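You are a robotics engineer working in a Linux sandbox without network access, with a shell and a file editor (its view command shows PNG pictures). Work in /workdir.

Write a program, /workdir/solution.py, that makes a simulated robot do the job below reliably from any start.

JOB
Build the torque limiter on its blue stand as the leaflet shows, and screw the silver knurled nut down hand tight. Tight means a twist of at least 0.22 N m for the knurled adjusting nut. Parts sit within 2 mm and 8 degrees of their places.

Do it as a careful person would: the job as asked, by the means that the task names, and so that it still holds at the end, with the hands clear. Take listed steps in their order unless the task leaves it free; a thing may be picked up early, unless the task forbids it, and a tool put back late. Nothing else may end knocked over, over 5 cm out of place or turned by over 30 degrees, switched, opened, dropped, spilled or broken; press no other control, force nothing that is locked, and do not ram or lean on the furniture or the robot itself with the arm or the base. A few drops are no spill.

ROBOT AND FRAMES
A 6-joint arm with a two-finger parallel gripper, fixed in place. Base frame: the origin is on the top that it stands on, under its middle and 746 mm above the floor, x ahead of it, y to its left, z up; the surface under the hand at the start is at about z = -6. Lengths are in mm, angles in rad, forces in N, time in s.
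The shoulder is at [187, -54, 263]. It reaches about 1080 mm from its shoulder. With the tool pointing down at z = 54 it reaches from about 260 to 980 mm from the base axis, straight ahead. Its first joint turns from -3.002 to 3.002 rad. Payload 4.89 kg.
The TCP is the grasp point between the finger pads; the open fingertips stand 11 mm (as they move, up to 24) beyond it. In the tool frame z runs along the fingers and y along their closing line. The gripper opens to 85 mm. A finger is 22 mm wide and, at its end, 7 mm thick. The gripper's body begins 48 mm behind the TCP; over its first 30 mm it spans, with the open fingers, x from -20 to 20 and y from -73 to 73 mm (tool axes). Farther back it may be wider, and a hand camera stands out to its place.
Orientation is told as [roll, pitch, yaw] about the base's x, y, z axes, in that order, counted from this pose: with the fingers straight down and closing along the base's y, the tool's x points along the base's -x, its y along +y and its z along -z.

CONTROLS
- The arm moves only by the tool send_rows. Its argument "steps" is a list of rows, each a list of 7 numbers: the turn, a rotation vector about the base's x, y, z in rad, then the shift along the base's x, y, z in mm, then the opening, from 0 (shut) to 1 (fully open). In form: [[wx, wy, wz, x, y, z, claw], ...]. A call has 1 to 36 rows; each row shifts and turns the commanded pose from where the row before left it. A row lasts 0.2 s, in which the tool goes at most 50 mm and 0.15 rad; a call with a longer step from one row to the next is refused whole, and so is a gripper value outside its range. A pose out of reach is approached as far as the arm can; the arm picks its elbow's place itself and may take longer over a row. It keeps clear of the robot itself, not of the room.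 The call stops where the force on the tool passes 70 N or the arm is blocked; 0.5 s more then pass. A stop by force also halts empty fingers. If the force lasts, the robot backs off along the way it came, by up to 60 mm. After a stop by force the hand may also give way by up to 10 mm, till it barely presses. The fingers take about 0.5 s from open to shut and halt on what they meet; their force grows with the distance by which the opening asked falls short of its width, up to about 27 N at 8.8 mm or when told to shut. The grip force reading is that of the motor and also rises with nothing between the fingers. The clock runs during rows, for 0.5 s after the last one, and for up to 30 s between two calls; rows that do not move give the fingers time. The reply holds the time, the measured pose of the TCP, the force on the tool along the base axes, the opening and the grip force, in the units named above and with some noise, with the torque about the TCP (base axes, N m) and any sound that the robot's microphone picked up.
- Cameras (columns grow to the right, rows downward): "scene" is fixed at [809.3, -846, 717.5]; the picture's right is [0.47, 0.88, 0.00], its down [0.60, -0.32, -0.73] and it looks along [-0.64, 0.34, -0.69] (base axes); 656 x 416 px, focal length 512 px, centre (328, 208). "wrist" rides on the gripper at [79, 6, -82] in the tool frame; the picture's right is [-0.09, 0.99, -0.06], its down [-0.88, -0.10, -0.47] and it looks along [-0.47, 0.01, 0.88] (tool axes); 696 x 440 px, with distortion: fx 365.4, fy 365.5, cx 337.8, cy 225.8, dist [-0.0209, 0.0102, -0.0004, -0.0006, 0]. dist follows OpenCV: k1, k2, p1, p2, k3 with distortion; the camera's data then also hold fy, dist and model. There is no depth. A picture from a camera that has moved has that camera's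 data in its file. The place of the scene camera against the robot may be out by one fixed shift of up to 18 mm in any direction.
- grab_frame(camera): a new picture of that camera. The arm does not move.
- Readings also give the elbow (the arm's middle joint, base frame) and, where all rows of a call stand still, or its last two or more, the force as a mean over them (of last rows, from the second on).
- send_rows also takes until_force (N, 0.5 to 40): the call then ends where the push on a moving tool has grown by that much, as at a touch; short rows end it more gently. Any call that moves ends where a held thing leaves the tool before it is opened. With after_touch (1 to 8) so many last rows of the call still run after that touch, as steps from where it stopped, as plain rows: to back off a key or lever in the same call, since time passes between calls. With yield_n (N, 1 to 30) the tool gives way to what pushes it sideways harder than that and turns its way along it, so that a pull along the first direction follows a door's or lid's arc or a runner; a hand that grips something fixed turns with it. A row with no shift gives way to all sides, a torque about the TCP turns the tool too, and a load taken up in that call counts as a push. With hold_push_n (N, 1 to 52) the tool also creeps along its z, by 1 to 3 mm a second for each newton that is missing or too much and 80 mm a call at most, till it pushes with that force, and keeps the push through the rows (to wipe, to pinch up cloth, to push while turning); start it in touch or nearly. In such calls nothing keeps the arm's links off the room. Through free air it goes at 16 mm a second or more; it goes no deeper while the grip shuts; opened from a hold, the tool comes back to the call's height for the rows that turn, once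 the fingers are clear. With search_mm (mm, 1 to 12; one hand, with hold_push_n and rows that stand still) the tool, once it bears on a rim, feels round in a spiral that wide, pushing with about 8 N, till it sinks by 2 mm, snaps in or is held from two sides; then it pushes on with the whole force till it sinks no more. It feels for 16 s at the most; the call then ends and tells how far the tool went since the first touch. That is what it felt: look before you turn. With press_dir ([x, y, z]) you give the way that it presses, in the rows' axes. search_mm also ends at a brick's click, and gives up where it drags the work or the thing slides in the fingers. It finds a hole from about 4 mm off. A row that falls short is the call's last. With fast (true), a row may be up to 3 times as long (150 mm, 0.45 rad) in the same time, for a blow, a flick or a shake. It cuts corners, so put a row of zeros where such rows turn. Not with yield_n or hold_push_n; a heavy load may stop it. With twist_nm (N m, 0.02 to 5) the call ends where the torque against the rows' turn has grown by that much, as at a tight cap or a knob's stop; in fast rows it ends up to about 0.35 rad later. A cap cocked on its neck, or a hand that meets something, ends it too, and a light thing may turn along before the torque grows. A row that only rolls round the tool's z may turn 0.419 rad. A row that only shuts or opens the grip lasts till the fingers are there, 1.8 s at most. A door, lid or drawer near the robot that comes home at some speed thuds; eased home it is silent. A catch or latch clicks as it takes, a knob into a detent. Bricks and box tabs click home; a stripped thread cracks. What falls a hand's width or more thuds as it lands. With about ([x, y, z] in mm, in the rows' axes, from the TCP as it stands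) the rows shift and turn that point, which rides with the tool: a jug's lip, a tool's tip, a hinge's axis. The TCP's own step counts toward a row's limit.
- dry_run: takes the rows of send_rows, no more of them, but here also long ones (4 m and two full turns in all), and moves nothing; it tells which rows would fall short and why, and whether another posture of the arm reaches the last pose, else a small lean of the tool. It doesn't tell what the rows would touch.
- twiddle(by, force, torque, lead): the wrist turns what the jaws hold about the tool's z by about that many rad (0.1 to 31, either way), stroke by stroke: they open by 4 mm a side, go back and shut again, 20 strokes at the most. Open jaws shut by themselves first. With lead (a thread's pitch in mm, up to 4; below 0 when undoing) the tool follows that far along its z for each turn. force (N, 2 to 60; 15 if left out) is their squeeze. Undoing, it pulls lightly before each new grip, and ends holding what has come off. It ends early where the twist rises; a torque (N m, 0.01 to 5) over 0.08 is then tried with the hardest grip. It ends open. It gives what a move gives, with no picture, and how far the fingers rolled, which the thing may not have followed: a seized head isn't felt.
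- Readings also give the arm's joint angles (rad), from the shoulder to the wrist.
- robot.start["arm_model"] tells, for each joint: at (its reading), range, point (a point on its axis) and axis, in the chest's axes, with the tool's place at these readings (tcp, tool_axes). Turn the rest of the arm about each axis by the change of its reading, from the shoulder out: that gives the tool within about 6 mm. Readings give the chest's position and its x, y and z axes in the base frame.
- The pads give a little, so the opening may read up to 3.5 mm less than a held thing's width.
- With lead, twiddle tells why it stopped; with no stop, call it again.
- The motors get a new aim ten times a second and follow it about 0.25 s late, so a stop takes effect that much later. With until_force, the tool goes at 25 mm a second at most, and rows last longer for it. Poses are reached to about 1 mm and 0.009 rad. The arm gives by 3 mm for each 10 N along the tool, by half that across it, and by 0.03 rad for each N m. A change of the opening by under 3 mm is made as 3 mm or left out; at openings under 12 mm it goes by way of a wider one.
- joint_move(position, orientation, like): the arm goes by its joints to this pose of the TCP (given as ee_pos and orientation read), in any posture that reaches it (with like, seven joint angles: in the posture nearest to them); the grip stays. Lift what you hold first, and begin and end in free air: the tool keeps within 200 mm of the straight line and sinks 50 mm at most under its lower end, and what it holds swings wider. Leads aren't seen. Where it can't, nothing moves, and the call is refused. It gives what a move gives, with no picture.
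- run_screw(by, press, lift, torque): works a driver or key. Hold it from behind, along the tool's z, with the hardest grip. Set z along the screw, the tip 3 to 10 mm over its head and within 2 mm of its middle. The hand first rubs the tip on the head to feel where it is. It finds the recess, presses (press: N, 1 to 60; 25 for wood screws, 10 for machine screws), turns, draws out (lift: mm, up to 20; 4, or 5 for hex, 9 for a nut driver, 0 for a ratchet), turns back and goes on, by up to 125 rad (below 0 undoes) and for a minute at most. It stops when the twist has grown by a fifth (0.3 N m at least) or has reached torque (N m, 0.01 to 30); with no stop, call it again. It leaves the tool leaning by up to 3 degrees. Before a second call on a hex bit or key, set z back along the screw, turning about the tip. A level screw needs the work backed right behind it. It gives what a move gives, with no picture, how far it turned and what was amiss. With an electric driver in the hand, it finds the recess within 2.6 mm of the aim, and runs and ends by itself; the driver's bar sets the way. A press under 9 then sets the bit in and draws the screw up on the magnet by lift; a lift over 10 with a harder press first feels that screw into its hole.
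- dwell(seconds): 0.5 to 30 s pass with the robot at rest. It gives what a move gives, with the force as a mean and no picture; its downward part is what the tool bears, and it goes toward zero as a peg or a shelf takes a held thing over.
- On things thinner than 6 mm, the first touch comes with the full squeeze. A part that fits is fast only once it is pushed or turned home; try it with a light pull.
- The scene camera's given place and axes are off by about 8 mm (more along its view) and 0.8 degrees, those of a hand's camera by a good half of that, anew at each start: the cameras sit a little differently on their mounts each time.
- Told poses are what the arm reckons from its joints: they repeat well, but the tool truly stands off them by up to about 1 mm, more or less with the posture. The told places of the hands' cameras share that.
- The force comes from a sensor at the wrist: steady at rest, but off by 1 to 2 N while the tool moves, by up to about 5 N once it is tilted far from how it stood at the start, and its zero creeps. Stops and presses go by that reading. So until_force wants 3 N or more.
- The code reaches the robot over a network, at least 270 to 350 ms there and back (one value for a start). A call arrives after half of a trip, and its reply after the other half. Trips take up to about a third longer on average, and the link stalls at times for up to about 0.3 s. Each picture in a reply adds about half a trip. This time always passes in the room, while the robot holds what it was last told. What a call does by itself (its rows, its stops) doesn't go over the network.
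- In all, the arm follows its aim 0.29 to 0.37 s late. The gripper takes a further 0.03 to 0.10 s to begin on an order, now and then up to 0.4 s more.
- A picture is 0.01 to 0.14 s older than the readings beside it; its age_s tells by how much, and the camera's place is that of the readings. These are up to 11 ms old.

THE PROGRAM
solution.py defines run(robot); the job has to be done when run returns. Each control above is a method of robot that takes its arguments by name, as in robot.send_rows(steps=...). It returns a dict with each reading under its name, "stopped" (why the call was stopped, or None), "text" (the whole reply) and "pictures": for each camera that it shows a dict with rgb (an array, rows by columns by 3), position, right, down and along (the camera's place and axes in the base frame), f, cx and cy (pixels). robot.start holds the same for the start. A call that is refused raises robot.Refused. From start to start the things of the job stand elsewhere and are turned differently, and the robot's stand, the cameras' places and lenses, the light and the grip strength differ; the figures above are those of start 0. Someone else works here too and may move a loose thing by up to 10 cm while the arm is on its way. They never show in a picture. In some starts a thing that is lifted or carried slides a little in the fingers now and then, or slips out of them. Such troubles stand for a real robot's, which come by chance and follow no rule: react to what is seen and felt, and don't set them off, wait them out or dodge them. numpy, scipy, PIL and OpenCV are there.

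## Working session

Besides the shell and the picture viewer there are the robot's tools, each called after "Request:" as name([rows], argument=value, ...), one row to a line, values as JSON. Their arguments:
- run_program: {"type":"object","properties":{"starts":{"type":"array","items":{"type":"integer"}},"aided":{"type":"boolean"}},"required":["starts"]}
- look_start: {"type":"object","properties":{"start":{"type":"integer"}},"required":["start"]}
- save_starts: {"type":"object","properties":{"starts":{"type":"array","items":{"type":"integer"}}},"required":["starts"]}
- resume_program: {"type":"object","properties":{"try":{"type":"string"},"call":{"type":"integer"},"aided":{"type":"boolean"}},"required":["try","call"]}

Start 0 reads:
t: 0.0
ee_pos: [2.0, -480.3, 308.9]
orientation: [0.0, 0.0, 0.0]
ft_force: [0.0, 0.0, 0.0]
wrist_torque: [0.0, 0.0, 0.0]
opening: 85.0
grasp_force: 0.1
joint angles: [-1.972, -0.005, 0.0, 1.934, 1.927, 1.571, -1.972]
elbow: [67.0, -1.1, 688.0]
chest position: [0.2, -0.2, 263.0]
chest axes: [[1.0, 0.0, 0.0], [0.0, 1.0, 0.0], [0.0, 0.0, 1.0]]
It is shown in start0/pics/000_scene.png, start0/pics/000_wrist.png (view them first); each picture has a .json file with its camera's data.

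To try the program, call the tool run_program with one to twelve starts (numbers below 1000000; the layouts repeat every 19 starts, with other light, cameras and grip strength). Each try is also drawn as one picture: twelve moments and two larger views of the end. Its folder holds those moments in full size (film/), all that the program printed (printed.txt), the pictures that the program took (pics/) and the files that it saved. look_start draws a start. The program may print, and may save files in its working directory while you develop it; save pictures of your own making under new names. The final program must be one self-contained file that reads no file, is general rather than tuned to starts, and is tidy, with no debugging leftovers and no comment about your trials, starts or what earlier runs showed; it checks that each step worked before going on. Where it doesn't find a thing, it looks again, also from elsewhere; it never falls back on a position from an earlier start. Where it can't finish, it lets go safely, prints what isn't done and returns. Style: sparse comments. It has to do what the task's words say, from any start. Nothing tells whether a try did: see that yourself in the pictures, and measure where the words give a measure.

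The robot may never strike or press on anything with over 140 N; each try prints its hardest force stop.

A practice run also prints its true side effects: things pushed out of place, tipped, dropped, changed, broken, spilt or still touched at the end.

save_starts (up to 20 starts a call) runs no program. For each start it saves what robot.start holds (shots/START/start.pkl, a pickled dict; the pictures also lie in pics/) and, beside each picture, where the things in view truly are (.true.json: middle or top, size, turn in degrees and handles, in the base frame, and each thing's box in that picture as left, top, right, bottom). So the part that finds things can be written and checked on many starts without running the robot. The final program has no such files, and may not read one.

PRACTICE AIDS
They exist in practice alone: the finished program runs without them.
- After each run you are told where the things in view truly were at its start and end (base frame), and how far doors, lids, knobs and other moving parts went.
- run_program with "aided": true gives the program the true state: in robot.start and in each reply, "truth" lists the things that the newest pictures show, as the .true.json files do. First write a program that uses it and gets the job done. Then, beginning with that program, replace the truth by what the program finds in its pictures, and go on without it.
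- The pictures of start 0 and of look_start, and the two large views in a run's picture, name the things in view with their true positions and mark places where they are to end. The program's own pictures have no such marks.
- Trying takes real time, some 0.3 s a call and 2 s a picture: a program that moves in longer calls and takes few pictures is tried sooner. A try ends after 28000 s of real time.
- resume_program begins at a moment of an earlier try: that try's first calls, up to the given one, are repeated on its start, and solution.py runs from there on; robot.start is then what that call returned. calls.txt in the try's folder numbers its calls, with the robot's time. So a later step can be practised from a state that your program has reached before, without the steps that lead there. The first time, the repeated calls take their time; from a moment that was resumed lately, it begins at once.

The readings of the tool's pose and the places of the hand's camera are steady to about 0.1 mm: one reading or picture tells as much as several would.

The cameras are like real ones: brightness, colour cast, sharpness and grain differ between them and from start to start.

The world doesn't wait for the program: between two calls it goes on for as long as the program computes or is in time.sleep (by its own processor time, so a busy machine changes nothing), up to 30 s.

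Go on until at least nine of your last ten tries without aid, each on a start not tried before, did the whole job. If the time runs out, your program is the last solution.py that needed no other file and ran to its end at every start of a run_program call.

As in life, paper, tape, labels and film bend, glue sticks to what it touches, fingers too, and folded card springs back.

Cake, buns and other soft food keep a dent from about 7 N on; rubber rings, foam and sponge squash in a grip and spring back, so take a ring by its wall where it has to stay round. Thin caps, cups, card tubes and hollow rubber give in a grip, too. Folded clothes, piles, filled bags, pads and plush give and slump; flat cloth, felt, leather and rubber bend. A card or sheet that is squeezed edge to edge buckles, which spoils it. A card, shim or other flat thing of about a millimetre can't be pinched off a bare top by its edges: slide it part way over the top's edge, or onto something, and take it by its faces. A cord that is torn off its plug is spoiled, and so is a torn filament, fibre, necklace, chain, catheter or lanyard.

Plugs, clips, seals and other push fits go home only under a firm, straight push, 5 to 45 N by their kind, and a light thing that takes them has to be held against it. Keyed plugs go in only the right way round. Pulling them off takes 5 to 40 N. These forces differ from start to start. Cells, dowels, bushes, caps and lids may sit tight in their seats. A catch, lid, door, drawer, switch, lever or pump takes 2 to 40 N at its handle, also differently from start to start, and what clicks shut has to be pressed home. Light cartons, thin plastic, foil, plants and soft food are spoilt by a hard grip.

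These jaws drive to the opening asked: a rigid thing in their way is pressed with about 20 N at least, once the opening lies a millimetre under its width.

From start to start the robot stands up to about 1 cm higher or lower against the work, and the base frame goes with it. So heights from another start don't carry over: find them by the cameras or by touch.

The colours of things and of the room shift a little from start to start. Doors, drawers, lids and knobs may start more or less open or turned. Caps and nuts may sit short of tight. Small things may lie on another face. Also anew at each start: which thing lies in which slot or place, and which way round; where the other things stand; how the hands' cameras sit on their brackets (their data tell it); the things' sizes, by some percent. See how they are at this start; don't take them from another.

```bash
cd /workdir && ls -laR . | head -50 && cat start0/pics/*.json; nproc; free -g; python3 -c "import cv2, scipy, numpy; print(cv2.__version__, scipy.__version__, numpy.__version__)"
```

```text
.:
total 16
drwxr-xr-x  4 agent agent 4096 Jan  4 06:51 .
drwxr-xr-x 22 root  root  4096 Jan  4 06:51 ..
drwxr-xr-x  2 agent agent 4096 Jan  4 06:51 pics
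drwxr-xr-x  3 agent agent 4096 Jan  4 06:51 start0

./pics:
total 8
drwxr-xr-x 2 agent agent 4096 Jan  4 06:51 .
drwxr-xr-x 4 agent agent 4096 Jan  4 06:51 ..

./start0:
total 12
drwxr-xr-x 3 agent agent 4096 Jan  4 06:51 .
drwxr-xr-x 4 agent agent 4096 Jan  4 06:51 ..
drwxr-xr-x 2 agent agent 4096 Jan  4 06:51 pics

./start0/pics:
total 868
drwxr-xr-x 2 agent agent   4096 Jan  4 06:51 .
drwxr-xr-x 3 agent agent   4096 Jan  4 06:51 ..
-rw-r--r-- 1 agent agent    195 Jan  1  1970 000_scene.json
-rw-r--r-- 1 agent agent 425254 Jan  1  1970 000_scene.png
-rw-r--r-- 1 agent agent    276 Jan  1  1970 000_wrist.json
-rw-r--r-- 1 agent agent 444523 Jan  1  1970 000_wrist.png
{"position": [809.3, -846.0, 717.5], "right": [0.4706, 0.8824, 0.0], "down": [0.6048, -0.3226, -0.7281], "along": [-0.6425, 0.3426, -0.6855], "f": 512.3, "cx": 328.0, "cy": 208.0, "age_s": 0.099}{"position": [-77.7, -474.0, 390.7], "right": [0.0855, 0.9948, 0.0564], "down": [0.8792, -0.1019, 0.4653], "along": [0.4686, 0.0098, -0.8834], "f": 365.4, "cx": 337.8, "cy": 225.8, "fy": 365.5, "dist": [-0.0209, 0.0102, -0.0004, -0.0006, 0], "model": "radial", "age_s": 0.054}2
               total        used        free      shared  buff/cache   available
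Mem:               3           0           3           0           0           3
Swap:              0           0           0
4.12.0 1.16.1 2.3.5
```

View /workdir/start0/pics/000_scene.png

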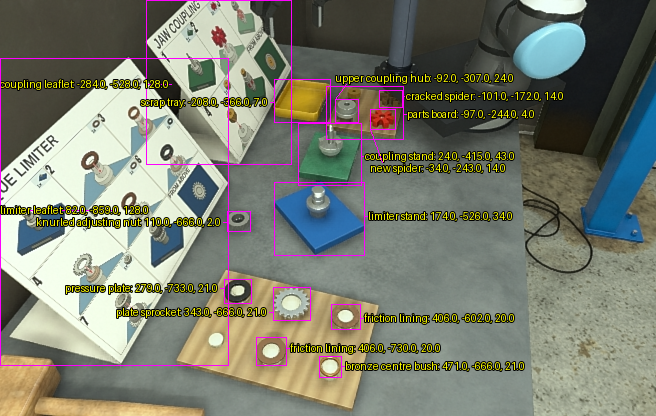

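View /workdir/start0/pics/000_wrist.png

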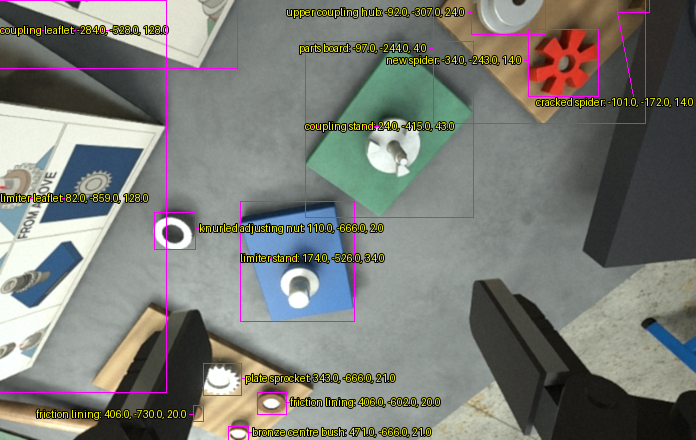

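Request:
save_starts(starts=[0,1,2,3,4,5,6,7,8,9,10,11,12,13,14,15,16,17,18])

```text
shots/0: start.pkl, pics/000_scene.true.json, pics/000_wrist.true.json
shots/1: start.pkl, pics/000_scene.true.json, pics/000_wrist.true.json
shots/2: start.pkl, pics/000_scene.true.json, pics/000_wrist.true.json
shots/3: start.pkl, pics/000_scene.true.json, pics/000_wrist.true.json
shots/4: start.pkl, pics/000_scene.true.json, pics/000_wrist.true.json
shots/5: start.pkl, pics/000_scene.true.json, pics/000_wrist.true.json
shots/6: start.pkl, pics/000_scene.true.json, pics/000_wrist.true.json
shots/7: start.pkl, pics/000_scene.true.json, pics/000_wrist.true.json
shots/8: start.pkl, pics/000_scene.true.json, pics/000_wrist.true.json
shots/9: start.pkl, pics/000_scene.true.json, pics/000_wrist.true.json
shots/10: start.pkl, pics/000_scene.true.json, pics/000_wrist.true.json
shots/11: start.pkl, pics/000_scene.true.json, pics/000_wrist.true.json
shots/12: start.pkl, pics/000_scene.true.json, pics/000_wrist.true.json
shots/13: start.pkl, pics/000_scene.true.json, pics/000_wrist.true.json
shots/14: start.pkl, pics/000_scene.true.json, pics/000_wrist.true.json
shots/15: start.pkl, pics/000_scene.true.json, pics/000_wrist.true.json
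shots/16: start.pkl, pics/000_scene.true.json, pics/000_wrist.true.json
shots/17: start.pkl, pics/000_scene.true.json, pics/000_wrist.true.json
shots/18: start.pkl, pics/000_scene.true.json, pics/000_wrist.true.json
```

```bash
cd /workdir && ls -R shots | head -30; cat shots/0/pics/*.true.json
```

```text
shots:
0
1
10
11
12
13
14
15
16
17
18
2
3
4
5
6
7
8
9

shots/0:
pics
start.pkl

shots/0/pics:
000_scene.json
000_scene.png
000_scene.true.json
000_wrist.json
{"time_s": 0.0, "things": [{"name": "limiter stand", "centre": [174.0, -526.0, 34.0], "size": [151.0, 111.0, 80.0], "yaw": -176.0, "tilt": 0, "foot_top_z": [-6.0, 74.0], "box": [274, 182, 364, 255]}, {"name": "friction lining", "centre": [406.0, -602.0, 20.0], "size": [44.0, 44.0, 4.0], "yaw": -40.0, "tilt": 0, "foot_top_z": [18.0, 22.0], "box": [331, 304, 360, 329]}, {"name": "bronze centre bush", "centre": [471.0, -666.0, 21.0], "size": [31.0, 31.0, 6.0], "yaw": -32.0, "tilt": 0, "foot_top_z": [18.0, 24.0], "box": [319, 356, 341, 377]}, {"name": "plate sprocket", "centre": [343.0, -666.0, 21.0], "size": [60.0, 59.0, 6.0], "yaw": -45.0, "tilt": 0, "foot_top_z": [18.0, 24.0], "box": [273, 287, 310, 320]}, {"name": "friction lining", "centre": [406.0, -730.0, 20.0], "size": [44.0, 44.0, 4.0], "yaw": 155.0, "tilt": 0, "foot_top_z": [18.0, 22.0], "box": [256, 337, 286, 365]}, {"name": "pressure plate", "centre": [279.0, -733.0, 21.0], "size": [44.0, 44.0, 6.0], "yaw": -32.0, "tilt": 0, "foot_top_z": [18.0, 24.0], "box": [224, 279, 251, 303]}, {"name": "knurled adjusting nut", "centre": [110.0, -666.0, 2.0], "size": [42.0, 42.0, 16.0], "yaw": 91.0, "tilt": 0, "foot_top_z": [-6.0, 10.0], "box": [227, 211, 250, 231]}, {"name": "coupling stand", "centre": [24.0, -415.0, 43.0], "size": [149.0, 107.0, 97.0], "yaw": 138.0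, "tilt": 0, "foot_top_z": [-6.0, 91.0], "box": [298, 123, 361, 185]}, {"name": "upper coupling hub", "centre": [-92.0, -307.0, 24.0], "size": [55.0, 55.0, 36.0], "yaw": 138.0, "tilt": 0, "foot_top_z": [6.0, 42.0], "box": [335, 99, 358, 122]}, {"name": "coupling leaflet", "centre": [-284.0, -528.0, 128.0], "size": [426.0, 195.0, 269.0], "yaw": 139.0, "tilt": 0, "foot_top_z": [-6.0, 263.0], "box": [146, 0, 291, 164]}, {"name": "new spider", "centre": [-34.0, -243.0, 14.0], "size": [55.0, 58.0, 16.0], "yaw": 138.0, "tilt": 0, "foot_top_z": [6.0, 23.0], "box": [370, 109, 395, 129]}, {"name": "scrap tray", "centre": [-208.0, -366.0, 7.0], "size": [144.0, 110.0, 27.0], "yaw": 138.0, "tilt": 0, "foot_top_z": [-6.0, 20.0], "box": [274, 79, 330, 122]}, {"name": "parts board", "centre": [-97.0, -244.0, 4.0], "size": [185.0, 164.0, 21.0], "yaw": 138.0, "tilt": 0, "foot_top_z": [-6.0, 14.0], "box": [326, 86, 403, 139]}, {"name": "cracked spider", "centre": [-101.0, -172.0, 14.0], "size": [55.0, 58.0, 16.0], "yaw": 138.0, "tilt": 0, "foot_top_z": [6.0, 23.0], "box": [379, 90, 402, 107]}, {"name": "limiter leaflet", "centre": [82.0, -859.0, 128.0], "size": [426.0, 195.0, 269.0], "yaw": 137.0, "tilt": 0, "foot_top_z": [-6.0, 263.0], "box": [0, 58, 228, 365]}]}{"time_s": 0.0, "things": [{"name": "limiter stand", "centre": [174.0, -526.0, 34.0], "size": [151.0, 111.0, 80.0], "yaw": -176.0, "tilt": 0, "foot_top_z": [-6.0, 74.0], "box": [240, 201, 354, 321]}, {"name": "friction lining", "centre": [406.0, -602.0, 20.0], "size": [44.0, 44.0, 4.0], "yaw": -40.0, "tilt": 0, "foot_top_z": [18.0, 22.0], "box": [257, 392, 286, 414]}, {"name": "bronze centre bush", "centre": [471.0, -666.0, 21.0], "size": [31.0, 31.0, 6.0], "yaw": -32.0, "tilt": 0, "foot_top_z": [18.0, 24.0], "box": [228, 426, 248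, 441]}, {"name": "plate sprocket", "centre": [343.0, -666.0, 21.0], "size": [60.0, 59.0, 6.0], "yaw": -45.0, "tilt": 0, "foot_top_z": [18.0, 24.0], "box": [203, 363, 241, 395]}, {"name": "friction lining", "centre": [406.0, -730.0, 20.0], "size": [44.0, 44.0, 4.0], "yaw": 155.0, "tilt": 0, "foot_top_z": [18.0, 22.0], "box": [193, 405, 203, 421]}, {"name": "pressure plate", "centre": [279.0, -733.0, 21.0], "size": [44.0, 44.0, 6.0], "yaw": -32.0, "tilt": 0, "foot_top_z": [18.0, 24.0]}, {"name": "knurled adjusting nut", "centre": [110.0, -666.0, 2.0], "size": [42.0, 42.0, 16.0], "yaw": 91.0, "tilt": 0, "foot_top_z": [-6.0, 10.0], "box": [154, 212, 195, 249]}, {"name": "coupling stand", "centre": [24.0, -415.0, 43.0], "size": [149.0, 107.0, 97.0], "yaw": 138.0, "tilt": 0, "foot_top_z": [-6.0, 91.0], "box": [305, 41, 473, 217]}, {"name": "upper coupling hub", "centre": [-92.0, -307.0, 24.0], "size": [55.0, 55.0, 36.0], "yaw": 138.0, "tilt": 0, "foot_top_z": [6.0, 42.0], "box": [471, -4, 545, 34]}, {"name": "coupling leaflet", "centre": [-284.0, -528.0, 128.0], "size": [426.0, 195.0, 269.0], "yaw": 139.0, "tilt": 0, "foot_top_z": [-6.0, 263.0], "box": [-6, -5, 237, 68]}, {"name": "new spider", "centre": [-34.0, -243.0, 14.0], "size": [55.0, 58.0, 16.0], "yaw": 138.0, "tilt": 0, "foot_top_z": [6.0, 23.0], "box": [528, 29, 598, 96]}, {"name": "scrap tray", "centre": [-208.0, -366.0, 7.0], "size": [144.0, 110.0, 27.0], "yaw": 138.0, "tilt": 0, "foot_top_z": [-6.0, 20.0]}, {"name": "parts board", "centre": [-97.0, -244.0, 4.0], "size": [185.0, 164.0, 21.0], "yaw": 138.0, "tilt": 0, "foot_top_z": [-6.0, 14.0], "box": [433, -5, 645, 123]}, {"name": "cracked spider", "centre": [-101.0, -172.0, 14.0], "size": [55.0, 58.0, 16.0], "yaw": 138.0, "tilt": 0, "foot_top_z": [6.0, 23.0], "box":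 [617, -4, 649, 12]}, {"name": "limiter leaflet", "centre": [82.0, -859.0, 128.0], "size": [426.0, 195.0, 269.0], "yaw": 137.0, "tilt": 0, "foot_top_z": [-6.0, 263.0], "box": [-26, 0, 166, 392]}]}
```

```bash
cd /workdir && mkdir -p dev && cat > dev/ov.py <<'E'
import pickle, json, numpy as np, cv2
ims=[];ws=[]
for s in range(19):
    d=pickle.load(open(f'shots/{s}/start.pkl','rb'))
    if s==0:
        for k,v in d.items():
            if k!='pictures': print(k,v)
        for c in d['pictures']: print(c,{k:v for k,v in d['pictures'][c].items() if k!='rgb'})
    print('---',s,d['ee_pos'],d['orientation'],d['pictures']['scene']['position'],d['pictures']['scene']['f'],d['pictures']['scene']['rgb'].shape,d['pictures']['wrist']['rgb'].shape,d['pictures']['wrist']['f'])
    seen={}
    for c in('scene','wrist'):
        for t in json.load(open(f'shots/{s}/pics/000_{c}.true.json'))['things']:
            seen[(t['name'],tuple(t['centre']))]=t
    for t in seen.values():
        if any(w in t['name'] for w in('limiter','lining','bush','sprocket','pressure','nut','spring')) or s==0: print('  ',t['name'],t['centre'],t['size'],t['yaw'],t['tilt'],t['foot_top_z'])
    print('   other',sorted({t['name'] for t in seen.values()}))
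    a=d['pictures']['scene']['rgb'][:,:,::-1].copy(); cv2.putText(a,str(s),(5,25),0,1,(0,0,255),2); ims.append(cv2.resize(a,(656,416)))
    a=d['pictures']['wrist']['rgb'][:,:,::-1].copy(); cv2.putText(a,str(s),(5,25),0,1,(0,0,255),2); ws.append(cv2.resize(a,(656,416)))
ims+= [ims[0]*0]*5; ws+=[ws[0]*0]*5
for k in range(4):
    cv2.imwrite(f'dev/sc{k}.png',np.vstack([np.hstack(ims[k*6+j*3:k*6+j*3+3]) for j in range(2)]))
    cv2.imwrite(f'dev/wr{k}.png',np.vstack([np.hstack(ws[k*6+j*3:k*6+j*3+3]) for j in range(2)]))
E
python3 dev/ov.py | grep -v "   other" ; python3 dev/ov.py | grep "   other" | sort | uniq -c
```

```text
stopped None
text t: 0.0
ee_pos: [2.0, -480.3, 308.9]
orientation: [0.0, 0.0, 0.0]
ft_force: [0.0, 0.0, 0.0]
wrist_torque: [0.0, 0.0, 0.0]
opening: 85.0
grasp_force: 0.1
joint angles: [-1.972, -0.005, 0.0, 1.934, 1.927, 1.571, -1.972]
elbow: [67.0, -1.1, 688.0]
chest position: [0.2, -0.2, 263.0]
chest axes: [[1.0, 0.0, 0.0], [0.0, 1.0, 0.0], [0.0, 0.0, 1.0]]
t 0.0
ee_pos [2.0, -480.3, 308.9]
orientation [0.0, 0.0, 0.0]
ft_force [0.0, 0.0, 0.0]
wrist_torque [0.0, 0.0, 0.0]
opening 85.0
grasp_force 0.1
joint angles [-1.972, -0.005, 0.0, 1.934, 1.927, 1.571, -1.972]
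elbow [67.0, -1.1, 688.0]
chest position [0.2, -0.2, 263.0]
chest axes [[1.0, 0.0, 0.0], [0.0, 1.0, 0.0], [0.0, 0.0, 1.0]]
arm_model {'at': [-1.9724, -0.00541, 0.0, 1.93313, 1.92667, 1.57027, -1.97187], 'range': [[-2.96706, 2.96706], [-1.65806, 1.95477], [0.0, 0.0], [0.03491, 2.86234], [-1.15192, 4.76475], [-2.96706, 2.96706], [-3.05433, 3.05433]], 'point': [[60.0, 0.0, 0.0], [187.0, -53.9, 0.0], [187.0, -53.9, 0.0], [67.3, -0.6, 425.0], [-76.2, -338.7, 288.0], [40.7, -388.4, 288.0], [1.7, -480.3, 187.9]], 'axis': [[0.0, 0.0, 1.0], [0.9204, -0.3909, 0.0], [0.0, 0.0, 0.0], [0.9204, -0.3909, 0.0], [-0.9204, 0.3909, 0.0], [0.3909, 0.9204, 0.0011], [0.0009, 0.0008, -1.0]], 'slides': [False, False, False, False, False, False, False], 'tcp': [1.8, -480.2, 45.9], 'tool_axes': [[-1.0, 0.0006, -0.0009], [0.0006, 1.0, 0.0008], [0.0009, 0.0008, -1.0]]}
scene {'position': array([ 809.3, -846. ,  717.5]), 'right': array([0.4706, 0.8824, 0.    ]), 'down': array([ 0.6048, -0.3226, -0.7281]), 'along': array([-0.6425,  0.3426, -0.6855]), 'f': 512.3, 'cx': 328.0, 'cy': 208.0, 'age_s': 0.099}
wrist {'position': array([ -77.7, -474. ,  390.7]), 'right': array([0.0855, 0.9948, 0.0564]), 'down': array([ 0.8792, -0.1019,  0.4653]), 'along': array([ 0.4686,  0.0098, -0.8834]), 'f': 365.4, 'cx': 337.8, 'cy': 225.8, 'fy': 365.5, 'dist': array([-0.0209,  0.0102, -0.0004, -0.0006,  0.    ]), 'model': 'radial', 'age_s': 0.054}
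--- 0 [2.0, -480.3, 308.9] [0.0, 0.0, 0.0] [ 809.3 -846.   717.5] 512.3 (416, 656, 3) (440, 696, 3) 365.4
   limiter stand [174.0, -526.0, 34.0] [151.0, 111.0, 80.0] -176.0 0 [-6.0, 74.0]
   friction lining [406.0, -602.0, 20.0] [44.0, 44.0, 4.0] -40.0 0 [18.0, 22.0]
   bronze centre bush [471.0, -666.0, 21.0] [31.0, 31.0, 6.0] -32.0 0 [18.0, 24.0]
   plate sprocket [343.0, -666.0, 21.0] [60.0, 59.0, 6.0] -45.0 0 [18.0, 24.0]
   friction lining [406.0, -730.0, 20.0] [44.0, 44.0, 4.0] 155.0 0 [18.0, 22.0]
   pressure plate [279.0, -733.0, 21.0] [44.0, 44.0, 6.0] -32.0 0 [18.0, 24.0]
   knurled adjusting nut [110.0, -666.0, 2.0] [42.0, 42.0, 16.0] 91.0 0 [-6.0, 10.0]
   coupling stand [24.0, -415.0, 43.0] [149.0, 107.0, 97.0] 138.0 0 [-6.0, 91.0]
   upper coupling hub [-92.0, -307.0, 24.0] [55.0, 55.0, 36.0] 138.0 0 [6.0, 42.0]
   coupling leaflet [-284.0, -528.0, 128.0] [426.0, 195.0, 269.0] 139.0 0 [-6.0, 263.0]
   new spider [-34.0, -243.0, 14.0] [55.0, 58.0, 16.0] 138.0 0 [6.0, 23.0]
   scrap tray [-208.0, -366.0, 7.0] [144.0, 110.0, 27.0] 138.0 0 [-6.0, 20.0]
   parts board [-97.0, -244.0, 4.0] [185.0, 164.0, 21.0] 138.0 0 [-6.0, 14.0]
   cracked spider [-101.0, -172.0, 14.0] [55.0, 58.0, 16.0] 138.0 0 [6.0, 23.0]
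   limiter leaflet [82.0, -859.0, 128.0] [426.0, 195.0, 269.0] 137.0 0 [-6.0, 263.0]
--- 1 [414.0, -133.3, 263.4] [0.0, 0.0, 0.0] [1202.1  -67.2  772.7] 571.5 (416, 656, 3) (440, 696, 3) 335.7
   limiter stand [548.0, -229.0, 38.0] [161.0, 118.0, 85.0] -133.0 0 [-4.0, 81.0]
   friction lining [724.0, -195.0, 24.0] [47.0, 47.0, 4.0] -15.0 0 [22.0, 26.0]
   bronze centre bush [820.0, -188.0, 25.0] [33.0, 33.0, 6.0] -4.0 0 [22.0, 28.0]
   plate sprocket [731.0, -291.0, 25.0] [63.0, 63.0, 6.0] -177.0 0 [22.0, 28.0]
   friction lining [826.0, -283.0, 24.0] [47.0, 47.0, 4.0] 25.0 0 [22.0, 26.0]
   pressure plate [739.0, -388.0, 25.0] [47.0, 47.0, 6.0] 53.0 0 [22.0, 28.0]
   knurled adjusting nut [863.0, -425.0, 18.0] [45.0, 45.0, 17.0] 145.0 0 [9.0, 26.0]
--- 2 [292.5, -375.0, 299.6] [-0.002, 0.0, 0.0] [  940.4 -1112.3  1062.9] 571.5 (416, 656, 3) (440, 696, 3) 399.8
   limiter stand [722.0, -441.0, 34.0] [155.0, 114.0, 82.0] 37.0 0 [-6.0, 75.0]
   friction lining [633.0, -296.0, 20.0] [45.0, 45.0, 4.0] 173.0 0 [18.0, 23.0]
   bronze centre bush [451.0, -394.0, 21.0] [32.0, 32.0, 6.0] 136.0 0 [18.0, 24.0]
   plate sprocket [580.0, -370.0, 22.0] [61.0, 60.0, 6.0] -19.0 0 [18.0, 25.0]
   friction lining [505.0, -317.0, 20.0] [45.0, 45.0, 4.0] 128.0 0 [18.0, 23.0]
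   pressure plate [529.0, -448.0, 22.0] [45.0, 45.0, 6.0] -29.0 0 [18.0, 25.0]
   knurled adjusting nut [502.0, -515.0, 2.0] [43.0, 43.0, 17.0] -49.0 0 [-6.0, 10.0]
--- 3 [231.3, 565.8, 271.4] [0.0, 0.0, -0.002] [777.1 -90.1 743.1] 571.5 (416, 656, 3) (440, 696, 3) 372.8
   limiter stand [113.0, 828.0, 38.0] [158.0, 116.0, 83.0] -129.0 0 [-4.0, 79.0]
   friction lining [-41.0, 611.0, 24.0] [46.0, 46.0, 4.0] 89.0 0 [21.0, 26.0]
   bronze centre bush [148.0, 519.0, 24.0] [33.0, 33.0, 6.0] -91.0 0 [21.0, 28.0]
   plate sprocket [51.0, 612.0, 25.0] [62.0, 61.0, 6.0] -113.0 0 [21.0, 28.0]
   friction lining [53.0, 517.0, 24.0] [46.0, 46.0, 4.0] -107.0 0 [21.0, 26.0]
   pressure plate [147.0, 614.0, 25.0] [46.0, 46.0, 6.0] 125.0 0 [21.0, 28.0]
   knurled adjusting nut [232.0, 578.0, 5.0] [44.0, 44.0, 17.0] -161.0 0 [-4.0, 13.0]
--- 4 [195.7, -385.7, 361.6] [0.0, 0.0, 0.0] [1200.  -168.1  696. ] 489.5 (416, 656, 3) (440, 696, 3) 306.2
   limiter stand [434.0, -263.0, 42.0] [160.0, 118.0, 85.0] -99.0 0 [0.0, 84.0]
   friction lining [665.0, -261.0, 28.0] [47.0, 47.0, 4.0] -165.0 0 [25.0, 30.0]
   bronze centre bush [761.0, -270.0, 29.0] [33.0, 33.0, 6.0] 158.0 0 [25.0, 32.0]
   plate sprocket [656.0, -355.0, 29.0] [63.0, 62.0, 6.0] -25.0 0 [25.0, 32.0]
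   friction lining [644.0, -452.0, 28.0] [47.0, 47.0, 4.0] 0.0 0 [25.0, 30.0]
   pressure plate [751.0, -365.0, 29.0] [47.0, 47.0, 6.0] -144.0 0 [25.0, 32.0]
   knurled adjusting nut [773.0, -492.0, 21.0] [45.0, 45.0, 17.0] -150.0 0 [13.0, 30.0]
--- 5 [417.0, -425.0, 295.6] [0.0, 0.0, 0.002] [1302.5 -492.2  618.3] 571.5 (416, 656, 3) (440, 696, 3) 361.5
   limiter stand [871.0, -78.0, 33.0] [140.0, 103.0, 74.0] -160.0 0 [-4.0, 70.0]
   friction lining [710.0, 31.0, 20.0] [41.0, 41.0, 4.0] 180.0 0 [18.0, 22.0]
   bronze centre bush [619.0, -135.0, 21.0] [29.0, 29.0, 5.0] -164.0 0 [18.0, 24.0]
   plate sprocket [708.0, -55.0, 21.0] [55.0, 54.0, 6.0] 167.0 0 [18.0, 24.0]
   friction lining [623.0, -51.0, 20.0] [41.0, 41.0, 4.0] -170.0 0 [18.0, 22.0]
   pressure plate [703.0, -139.0, 21.0] [41.0, 41.0, 6.0] 21.0 0 [18.0, 24.0]
   knurled adjusting nut [893.0, -190.0, 3.0] [39.0, 39.0, 15.0] -145.0 0 [-4.0, 11.0]
--- 6 [401.1, -341.5, 294.8] [0.0, 0.0, 0.002] [  582.2 -1162.    757.2] 571.5 (416, 656, 3) (440, 696, 3) 353.5
   limiter stand [618.0, -668.0, 40.0] [155.0, 113.0, 81.0] 24.0 0 [-1.0, 81.0]
   friction lining [568.0, -528.0, 26.0] [45.0, 45.0, 4.0] -86.0 0 [24.0, 28.0]
   bronze centre bush [359.0, -523.0, 27.0] [32.0, 32.0, 6.0] -78.0 0 [24.0, 30.0]
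   plate sprocket [483.0, -567.0, 27.0] [61.0, 60.0, 6.0] 119.0 0 [24.0, 30.0]
   friction lining [399.0, -606.0, 26.0] [45.0, 45.0, 4.0] 123.0 0 [24.0, 28.0]
   pressure plate [444.0, -483.0, 27.0] [45.0, 45.0, 6.0] 163.0 0 [24.0, 30.0]
   knurled adjusting nut [646.0, -532.0, 8.0] [43.0, 43.0, 16.0] 145.0 0 [-1.0, 16.0]
   limiter leaflet [737.0, -405.0, 129.0] [409.0, 188.0, 258.0] -44.0 0 [-1.0, 258.0]
--- 7 [31.8, 582.2, 337.8] [0.0, 0.0, 0.0] [-161.2 1022.6  692.8] 553.8 (416, 656, 3) (440, 696, 3) 385.4
   limiter stand [226.0, 462.0, 35.0] [145.0, 107.0, 77.0] -113.0 0 [-3.0, 74.0]
   friction lining [164.0, 634.0, 22.0] [43.0, 43.0, 4.0] 75.0 0 [20.0, 24.0]
   bronze centre bush [181.0, 719.0, 23.0] [30.0, 30.0, 6.0] -116.0 0 [20.0, 26.0]
   plate sprocket [251.0, 618.0, 23.0] [57.0, 57.0, 6.0] 64.0 0 [20.0, 26.0]
   friction lining [267.0, 704.0, 22.0] [43.0, 43.0, 4.0] -97.0 0 [20.0, 24.0]
   pressure plate [338.0, 604.0, 23.0] [43.0, 43.0, 6.0] 86.0 0 [20.0, 26.0]
   knurled adjusting nut [242.0, 817.0, 5.0] [40.0, 40.0, 16.0] -43.0 0 [-3.0, 13.0]
--- 8 [412.1, -214.6, 358.1] [-0.002, 0.002, 0.0] [-232.5 -486.9  642.2] 571.5 (416, 656, 3) (440, 696, 3) 351.4
   limiter stand [640.0, -550.0, 32.0] [152.0, 111.0, 80.0] 37.0 0 [-8.0, 72.0]
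   friction lining [373.0, -602.0, 18.0] [45.0, 45.0, 4.0] -50.0 0 [16.0, 20.0]
   bronze centre bush [315.0, -531.0, 19.0] [31.0, 31.0, 6.0] 125.0 0 [16.0, 22.0]
   plate sprocket [443.0, -546.0, 19.0] [60.0, 59.0, 6.0] -66.0 0 [16.0, 22.0]
   friction lining [516.0, -486.0, 18.0] [45.0, 45.0, 4.0] -57.0 0 [16.0, 20.0]
   pressure plate [386.0, -474.0, 19.0] [45.0, 45.0, 6.0] -25.0 0 [16.0, 22.0]
   knurled adjusting nut [350.0, -387.0, 0.0] [42.0, 42.0, 16.0] -135.0 0 [-8.0, 8.0]
   limiter leaflet [724.0, -257.0, 115.0] [389.0, 179.0, 246.0] -37.0 0 [-8.0, 238.0]
--- 9 [343.4, 417.9, 247.3] [0.0, 0.0, 0.002] [ 638.1 1362.5 1029.1] 571.5 (416, 656, 3) (440, 696, 3) 404.1
   limiter stand [137.0, 867.0, 33.0] [150.0, 110.0, 79.0] -140.0 0 [-6.0, 73.0]
   friction lining [228.0, 662.0, 20.0] [44.0, 44.0, 4.0] -86.0 0 [18.0, 22.0]
   bronze centre bush [218.0, 573.0, 21.0] [31.0, 31.0, 6.0] 81.0 0 [18.0, 24.0]
   plate sprocket [140.0, 674.0, 21.0] [59.0, 58.0, 6.0] -93.0 0 [18.0, 24.0]
   friction lining [52.0, 685.0, 20.0] [44.0, 44.0, 4.0] -83.0 0 [18.0, 22.0]
   pressure plate [128.0, 584.0, 21.0] [44.0, 44.0, 6.0] 128.0 0 [18.0, 24.0]
   knurled adjusting nut [319.0, 648.0, 2.0] [42.0, 42.0, 16.0] 33.0 0 [-6.0, 10.0]
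--- 10 [402.1, -359.2, 313.9] [0.0, 0.0, 0.002] [949.7 283.  804. ] 504.5 (416, 656, 3) (440, 696, 3) 370.3
   limiter stand [494.0, -107.0, 35.0] [139.0, 102.0, 73.0] 158.0 0 [-2.0, 71.0]
   friction lining [633.0, -37.0, 22.0] [41.0, 41.0, 4.0] 39.0 0 [20.0, 24.0]
   bronze centre bush [701.0, 14.0, 23.0] [29.0, 29.0, 5.0] 39.0 0 [20.0, 25.0]
   plate sprocket [684.0, -104.0, 23.0] [55.0, 54.0, 6.0] -128.0 0 [20.0, 26.0]
   friction lining [734.0, -173.0, 22.0] [41.0, 41.0, 4.0] 42.0 0 [20.0, 24.0]
   pressure plate [751.0, -53.0, 23.0] [41.0, 41.0, 6.0] 70.0 1 [20.0, 27.0]
   knurled adjusting nut [617.0, -268.0, 5.0] [39.0, 39.0, 15.0] 13.0 0 [-2.0, 13.0]
   limiter leaflet [703.0, -417.0, 131.0] [421.0, 193.0, 266.0] -169.0 0 [-2.0, 264.0]
--- 11 [403.2, -312.1, 277.6] [0.0, 0.001, 0.0] [1045.6  128.6  780.3] 511.2 (416, 656, 3) (440, 696, 3) 370.2
   limiter stand [571.0, -236.0, 35.0] [149.0, 109.0, 79.0] 67.0 0 [-4.0, 74.0]
   friction lining [719.0, -135.0, 21.0] [44.0, 44.0, 4.0] 16.0 0 [19.0, 23.0]
   bronze centre bush [808.0, -131.0, 22.0] [31.0, 31.0, 6.0] 0.0 0 [19.0, 25.0]
   plate sprocket [721.0, -222.0, 22.0] [59.0, 58.0, 6.0] 172.0 0 [19.0, 25.0]
   friction lining [724.0, -315.0, 21.0] [44.0, 44.0, 4.0] 156.0 0 [19.0, 23.0]
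   pressure plate [811.0, -220.0, 22.0] [44.0, 44.0, 6.0] 19.0 0 [19.0, 25.0]
   knurled adjusting nut [909.0, -219.0, 3.0] [41.0, 41.0, 16.0] 101.0 0 [-4.0, 11.0]
   limiter leaflet [731.0, -494.0, 130.0] [425.0, 195.0, 268.0] -173.0 0 [-4.0, 264.0]
--- 12 [333.1, -317.2, 321.8] [0.0, 0.002, 0.0] [1210.1  938.8 1102.9] 571.5 (416, 656, 3) (440, 696, 3) 351.4
   limiter stand [471.0, -107.0, 31.0] [145.0, 106.0, 76.0] -40.0 0 [-7.0, 69.0]
   friction lining [672.0, -191.0, 18.0] [42.0, 42.0, 4.0] 170.0 0 [16.0, 20.0]
   bronze centre bush [767.0, -22.0, 19.0] [30.0, 30.0, 6.0] 171.0 0 [16.0, 22.0]
   plate sprocket [676.0, -106.0, 19.0] [57.0, 56.0, 6.0] 18.0 0 [16.0, 22.0]
   friction lining [764.0, -110.0, 18.0] [42.0, 42.0, 4.0] 175.0 0 [16.0, 20.0]
   pressure plate [680.0, -19.0, 19.0] [42.0, 42.0, 6.0] -149.0 0 [16.0, 22.0]
   knurled adjusting nut [546.0, -317.0, 1.0] [40.0, 40.0, 15.0] 96.0 0 [-7.0, 9.0]
   limiter leaflet [664.0, -461.0, 122.0] [407.0, 186.0, 257.0] -168.0 0 [-7.0, 250.0]
--- 13 [485.9, -303.4, 284.4] [0.0, 0.0, 0.0] [1092.9  361.7  682.9] 523.1 (416, 656, 3) (440, 696, 3) 399.2
   limiter stand [542.0, -157.0, 38.0] [162.0, 119.0, 85.0] -26.0 0 [-4.0, 81.0]
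   friction lining [692.0, -31.0, 24.0] [47.0, 47.0, 4.0] 14.0 0 [22.0, 26.0]
   bronze centre bush [787.0, -6.0, 25.0] [33.0, 33.0, 6.0] -163.0 0 [22.0, 28.0]
   plate sprocket [716.0, -123.0, 25.0] [64.0, 63.0, 6.0] -161.0 0 [22.0, 28.0]
   friction lining [809.0, -101.0, 24.0] [47.0, 47.0, 4.0] 7.0 0 [22.0, 26.0]
   pressure plate [738.0, -221.0, 25.0] [47.0, 47.0, 6.0] 52.0 0 [22.0, 28.0]
   knurled adjusting nut [828.0, 18.0, 17.0] [45.0, 45.0, 17.0] 90.0 0 [9.0, 26.0]
   limiter leaflet [721.0, -401.0, 134.0] [436.0, 200.0, 276.0] -169.0 0 [-4.0, 272.0]
--- 14 [419.6, -178.6, 340.2] [-0.002, 0.0, 0.002] [1378.1 -216.2 1154.9] 571.5 (416, 656, 3) (440, 696, 3) 375.2
   limiter stand [878.0, 127.0, 32.0] [157.0, 115.0, 83.0] -79.0 0 [-9.0, 74.0]
   friction lining [711.0, -132.0, 18.0] [46.0, 46.0, 4.0] -11.0 0 [16.0, 20.0]
   bronze centre bush [617.0, -132.0, 19.0] [32.0, 32.0, 6.0] -177.0 0 [16.0, 22.0]
   plate sprocket [712.0, -38.0, 19.0] [62.0, 61.0, 6.0] 2.0 0 [16.0, 22.0]
   friction lining [618.0, -38.0, 18.0] [46.0, 46.0, 4.0] 11.0 0 [16.0, 20.0]
   pressure plate [711.0, 55.0, 19.0] [46.0, 46.0, 6.0] 57.0 0 [16.0, 22.0]
   knurled adjusting nut [551.0, 54.0, 3.0] [44.0, 44.0, 17.0] -17.0 15 [-11.0, 18.0]
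--- 15 [-319.3, 538.7, 332.3] [0.002, -0.002, 0.003] [-463.   982.8  653.2] 571.5 (416, 656, 3) (440, 696, 3) 379.3
   limiter stand [206.0, 429.0, 33.0] [151.0, 110.0, 79.0] 31.0 0 [-6.0, 73.0]
   friction lining [60.0, 544.0, 20.0] [44.0, 44.0, 4.0] 125.0 0 [18.0, 22.0]
   bronze centre bush [35.0, 631.0, 21.0] [31.0, 31.0, 6.0] 118.0 0 [18.0, 23.0]
   plate sprocket [146.0, 567.0, 21.0] [59.0, 59.0, 6.0] 84.0 0 [18.0, 24.0]
   friction lining [234.0, 587.0, 20.0] [44.0, 44.0, 4.0] -69.0 0 [18.0, 22.0]
   pressure plate [123.0, 654.0, 21.0] [44.0, 44.0, 6.0] 154.0 0 [18.0, 24.0]
   knurled adjusting nut [74.0, 738.0, 2.0] [42.0, 42.0, 16.0] 22.0 0 [-6.0, 10.0]
--- 16 [481.2, -289.9, 305.6] [0.0, 0.0, 0.0] [  709.2 -1025.5   732.4] 571.5 (416, 656, 3) (440, 696, 3) 377.5
   limiter stand [767.0, -417.0, 39.0] [158.0, 116.0, 83.0] 70.0 0 [-2.0, 81.0]
   friction lining [546.0, -378.0, 25.0] [46.0, 46.0, 4.0] -28.0 0 [23.0, 27.0]
   bronze centre bush [485.0, -307.0, 26.0] [33.0, 33.0, 6.0] -59.0 0 [23.0, 29.0]
   plate sprocket [619.0, -316.0, 26.0] [62.0, 62.0, 6.0] -45.0 0 [23.0, 29.0]
   friction lining [690.0, -251.0, 25.0] [46.0, 46.0, 4.0] 115.0 0 [23.0, 27.0]
   pressure plate [558.0, -244.0, 26.0] [46.0, 46.0, 6.0] -7.0 0 [23.0, 29.0]
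   knurled adjusting nut [481.0, -384.0, 16.0] [44.0, 44.0, 17.0] -173.0 39 [-10.0, 41.0]
   limiter leaflet [828.0, -113.0, 135.0] [436.0, 200.0, 276.0] -43.0 0 [-2.0, 273.0]
--- 17 [531.4, -242.1, 255.1] [0.0, 0.0, 0.0] [1328.6  -90.9  738.5] 571.5 (416, 656, 3) (440, 696, 3) 317.7
   limiter stand [909.0, 52.0, 32.0] [140.0, 102.0, 74.0] -142.0 0 [-4.0, 69.0]
   friction lining [714.0, -95.0, 20.0] [41.0, 41.0, 4.0] 178.0 0 [18.0, 22.0]
   bronze centre bush [630.0, -102.0, 21.0] [29.0, 29.0, 5.0] 8.0 0 [18.0, 23.0]
   plate sprocket [706.0, -10.0, 21.0] [55.0, 54.0, 6.0] -170.0 0 [18.0, 23.0]
   friction lining [698.0, 71.0, 20.0] [41.0, 41.0, 4.0] -173.0 0 [18.0, 22.0]
   pressure plate [623.0, -18.0, 21.0] [41.0, 41.0, 6.0] -132.0 0 [18.0, 23.0]
   knurled adjusting nut [708.0, -173.0, 3.0] [39.0, 39.0, 15.0] -111.0 0 [-4.0, 10.0]
--- 18 [155.8, 628.0, 246.9] [0.0, 0.001, 0.0] [ 353.1 1315.5  746.4] 571.5 (416, 656, 3) (440, 696, 3) 352.5
   limiter stand [69.0, 881.0, 36.0] [150.0, 110.0, 79.0] 18.0 0 [-3.0, 76.0]
   friction lining [186.0, 673.0, 23.0] [44.0, 44.0, 4.0] -88.0 0 [21.0, 25.0]
   bronze centre bush [185.0, 584.0, 23.0] [31.0, 31.0, 6.0] -73.0 0 [21.0, 26.0]
   plate sprocket [97.0, 675.0, 24.0] [59.0, 58.0, 6.0] 71.0 0 [21.0, 27.0]
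   friction lining [94.0, 584.0, 23.0] [44.0, 44.0, 4.0] -83.0 0 [21.0, 25.0]
   pressure plate [8.0, 677.0, 24.0] [44.0, 44.0, 6.0] 125.0 0 [21.0, 27.0]
   knurled adjusting nut [271.0, 662.0, 5.0] [42.0, 42.0, 16.0] -63.0 0 [-3.0, 13.0]
   limiter leaflet [-183.0, 699.0, 129.0] [419.0, 192.0, 265.0] 95.0 0 [-3.0, 262.0]
      1    other ['bench oil can', 'bronze centre bush', 'friction lining', 'knurled adjusting nut', 'lid', 'limiter leaflet', 'limiter stand', 'parts board', 'plate sprocket', 'pressure plate', 'wooden mallet']
      2    other ['bronze centre bush', 'coupling leaflet', 'coupling stand', 'cracked spider', 'friction lining', 'knurled adjusting nut', 'limiter leaflet', 'limiter stand', 'new spider', 'parts board', 'plate sprocket', 'pressure plate', 'scrap tray', 'upper coupling hub']
      2    other ['bronze centre bush', 'coupling leaflet', 'coupling stand', 'friction lining', 'knurled adjusting nut', 'limiter leaflet', 'limiter stand', 'new spider', 'parts board', 'plate sprocket', 'pressure plate', 'scrap tray', 'upper coupling hub']
      1    other ['bronze centre bush', 'coupling leaflet', 'coupling stand', 'friction lining', 'knurled adjusting nut', 'limiter leaflet', 'limiter stand', 'new spider', 'plate sprocket', 'pressure plate', 'scrap tray', 'upper coupling hub']
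      1    other ['bronze centre bush', 'coupling leaflet', 'coupling stand', 'friction lining', 'knurled adjusting nut', 'limiter stand', 'new spider', 'parts board', 'plate sprocket', 'pressure plate', 'scrap tray', 'upper coupling hub']
      1    other ['bronze centre bush', 'coupling stand', 'cracked spider', 'friction lining', 'knurled adjusting nut', 'limiter stand', 'new spider', 'parts board', 'plate sprocket', 'pressure plate', 'upper coupling hub']
      1    other ['bronze centre bush', 'friction lining', 'knurled adjusting nut', 'limiter leaflet', 'limiter stand', 'parts board', 'plate sprocket', 'pressure plate', 'wooden mallet']
      1    other ['bronze centre bush', 'friction lining', 'knurled adjusting nut', 'limiter leaflet', 'limiter stand', 'parts board', 'plate sprocket', 'pressure plate']
      1    other ['bronze centre bush', 'friction lining', 'knurled adjusting nut', 'limiter leaflet', 'limiter stand', 'plate sprocket', 'pressure plate', 'wooden mallet']
      6    other ['bronze centre bush', 'friction lining', 'knurled adjusting nut', 'limiter stand', 'parts board', 'plate sprocket', 'pressure plate']
      2    other ['bronze centre bush', 'friction lining', 'knurled adjusting nut', 'limiter stand', 'plate sprocket', 'pressure plate']
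```

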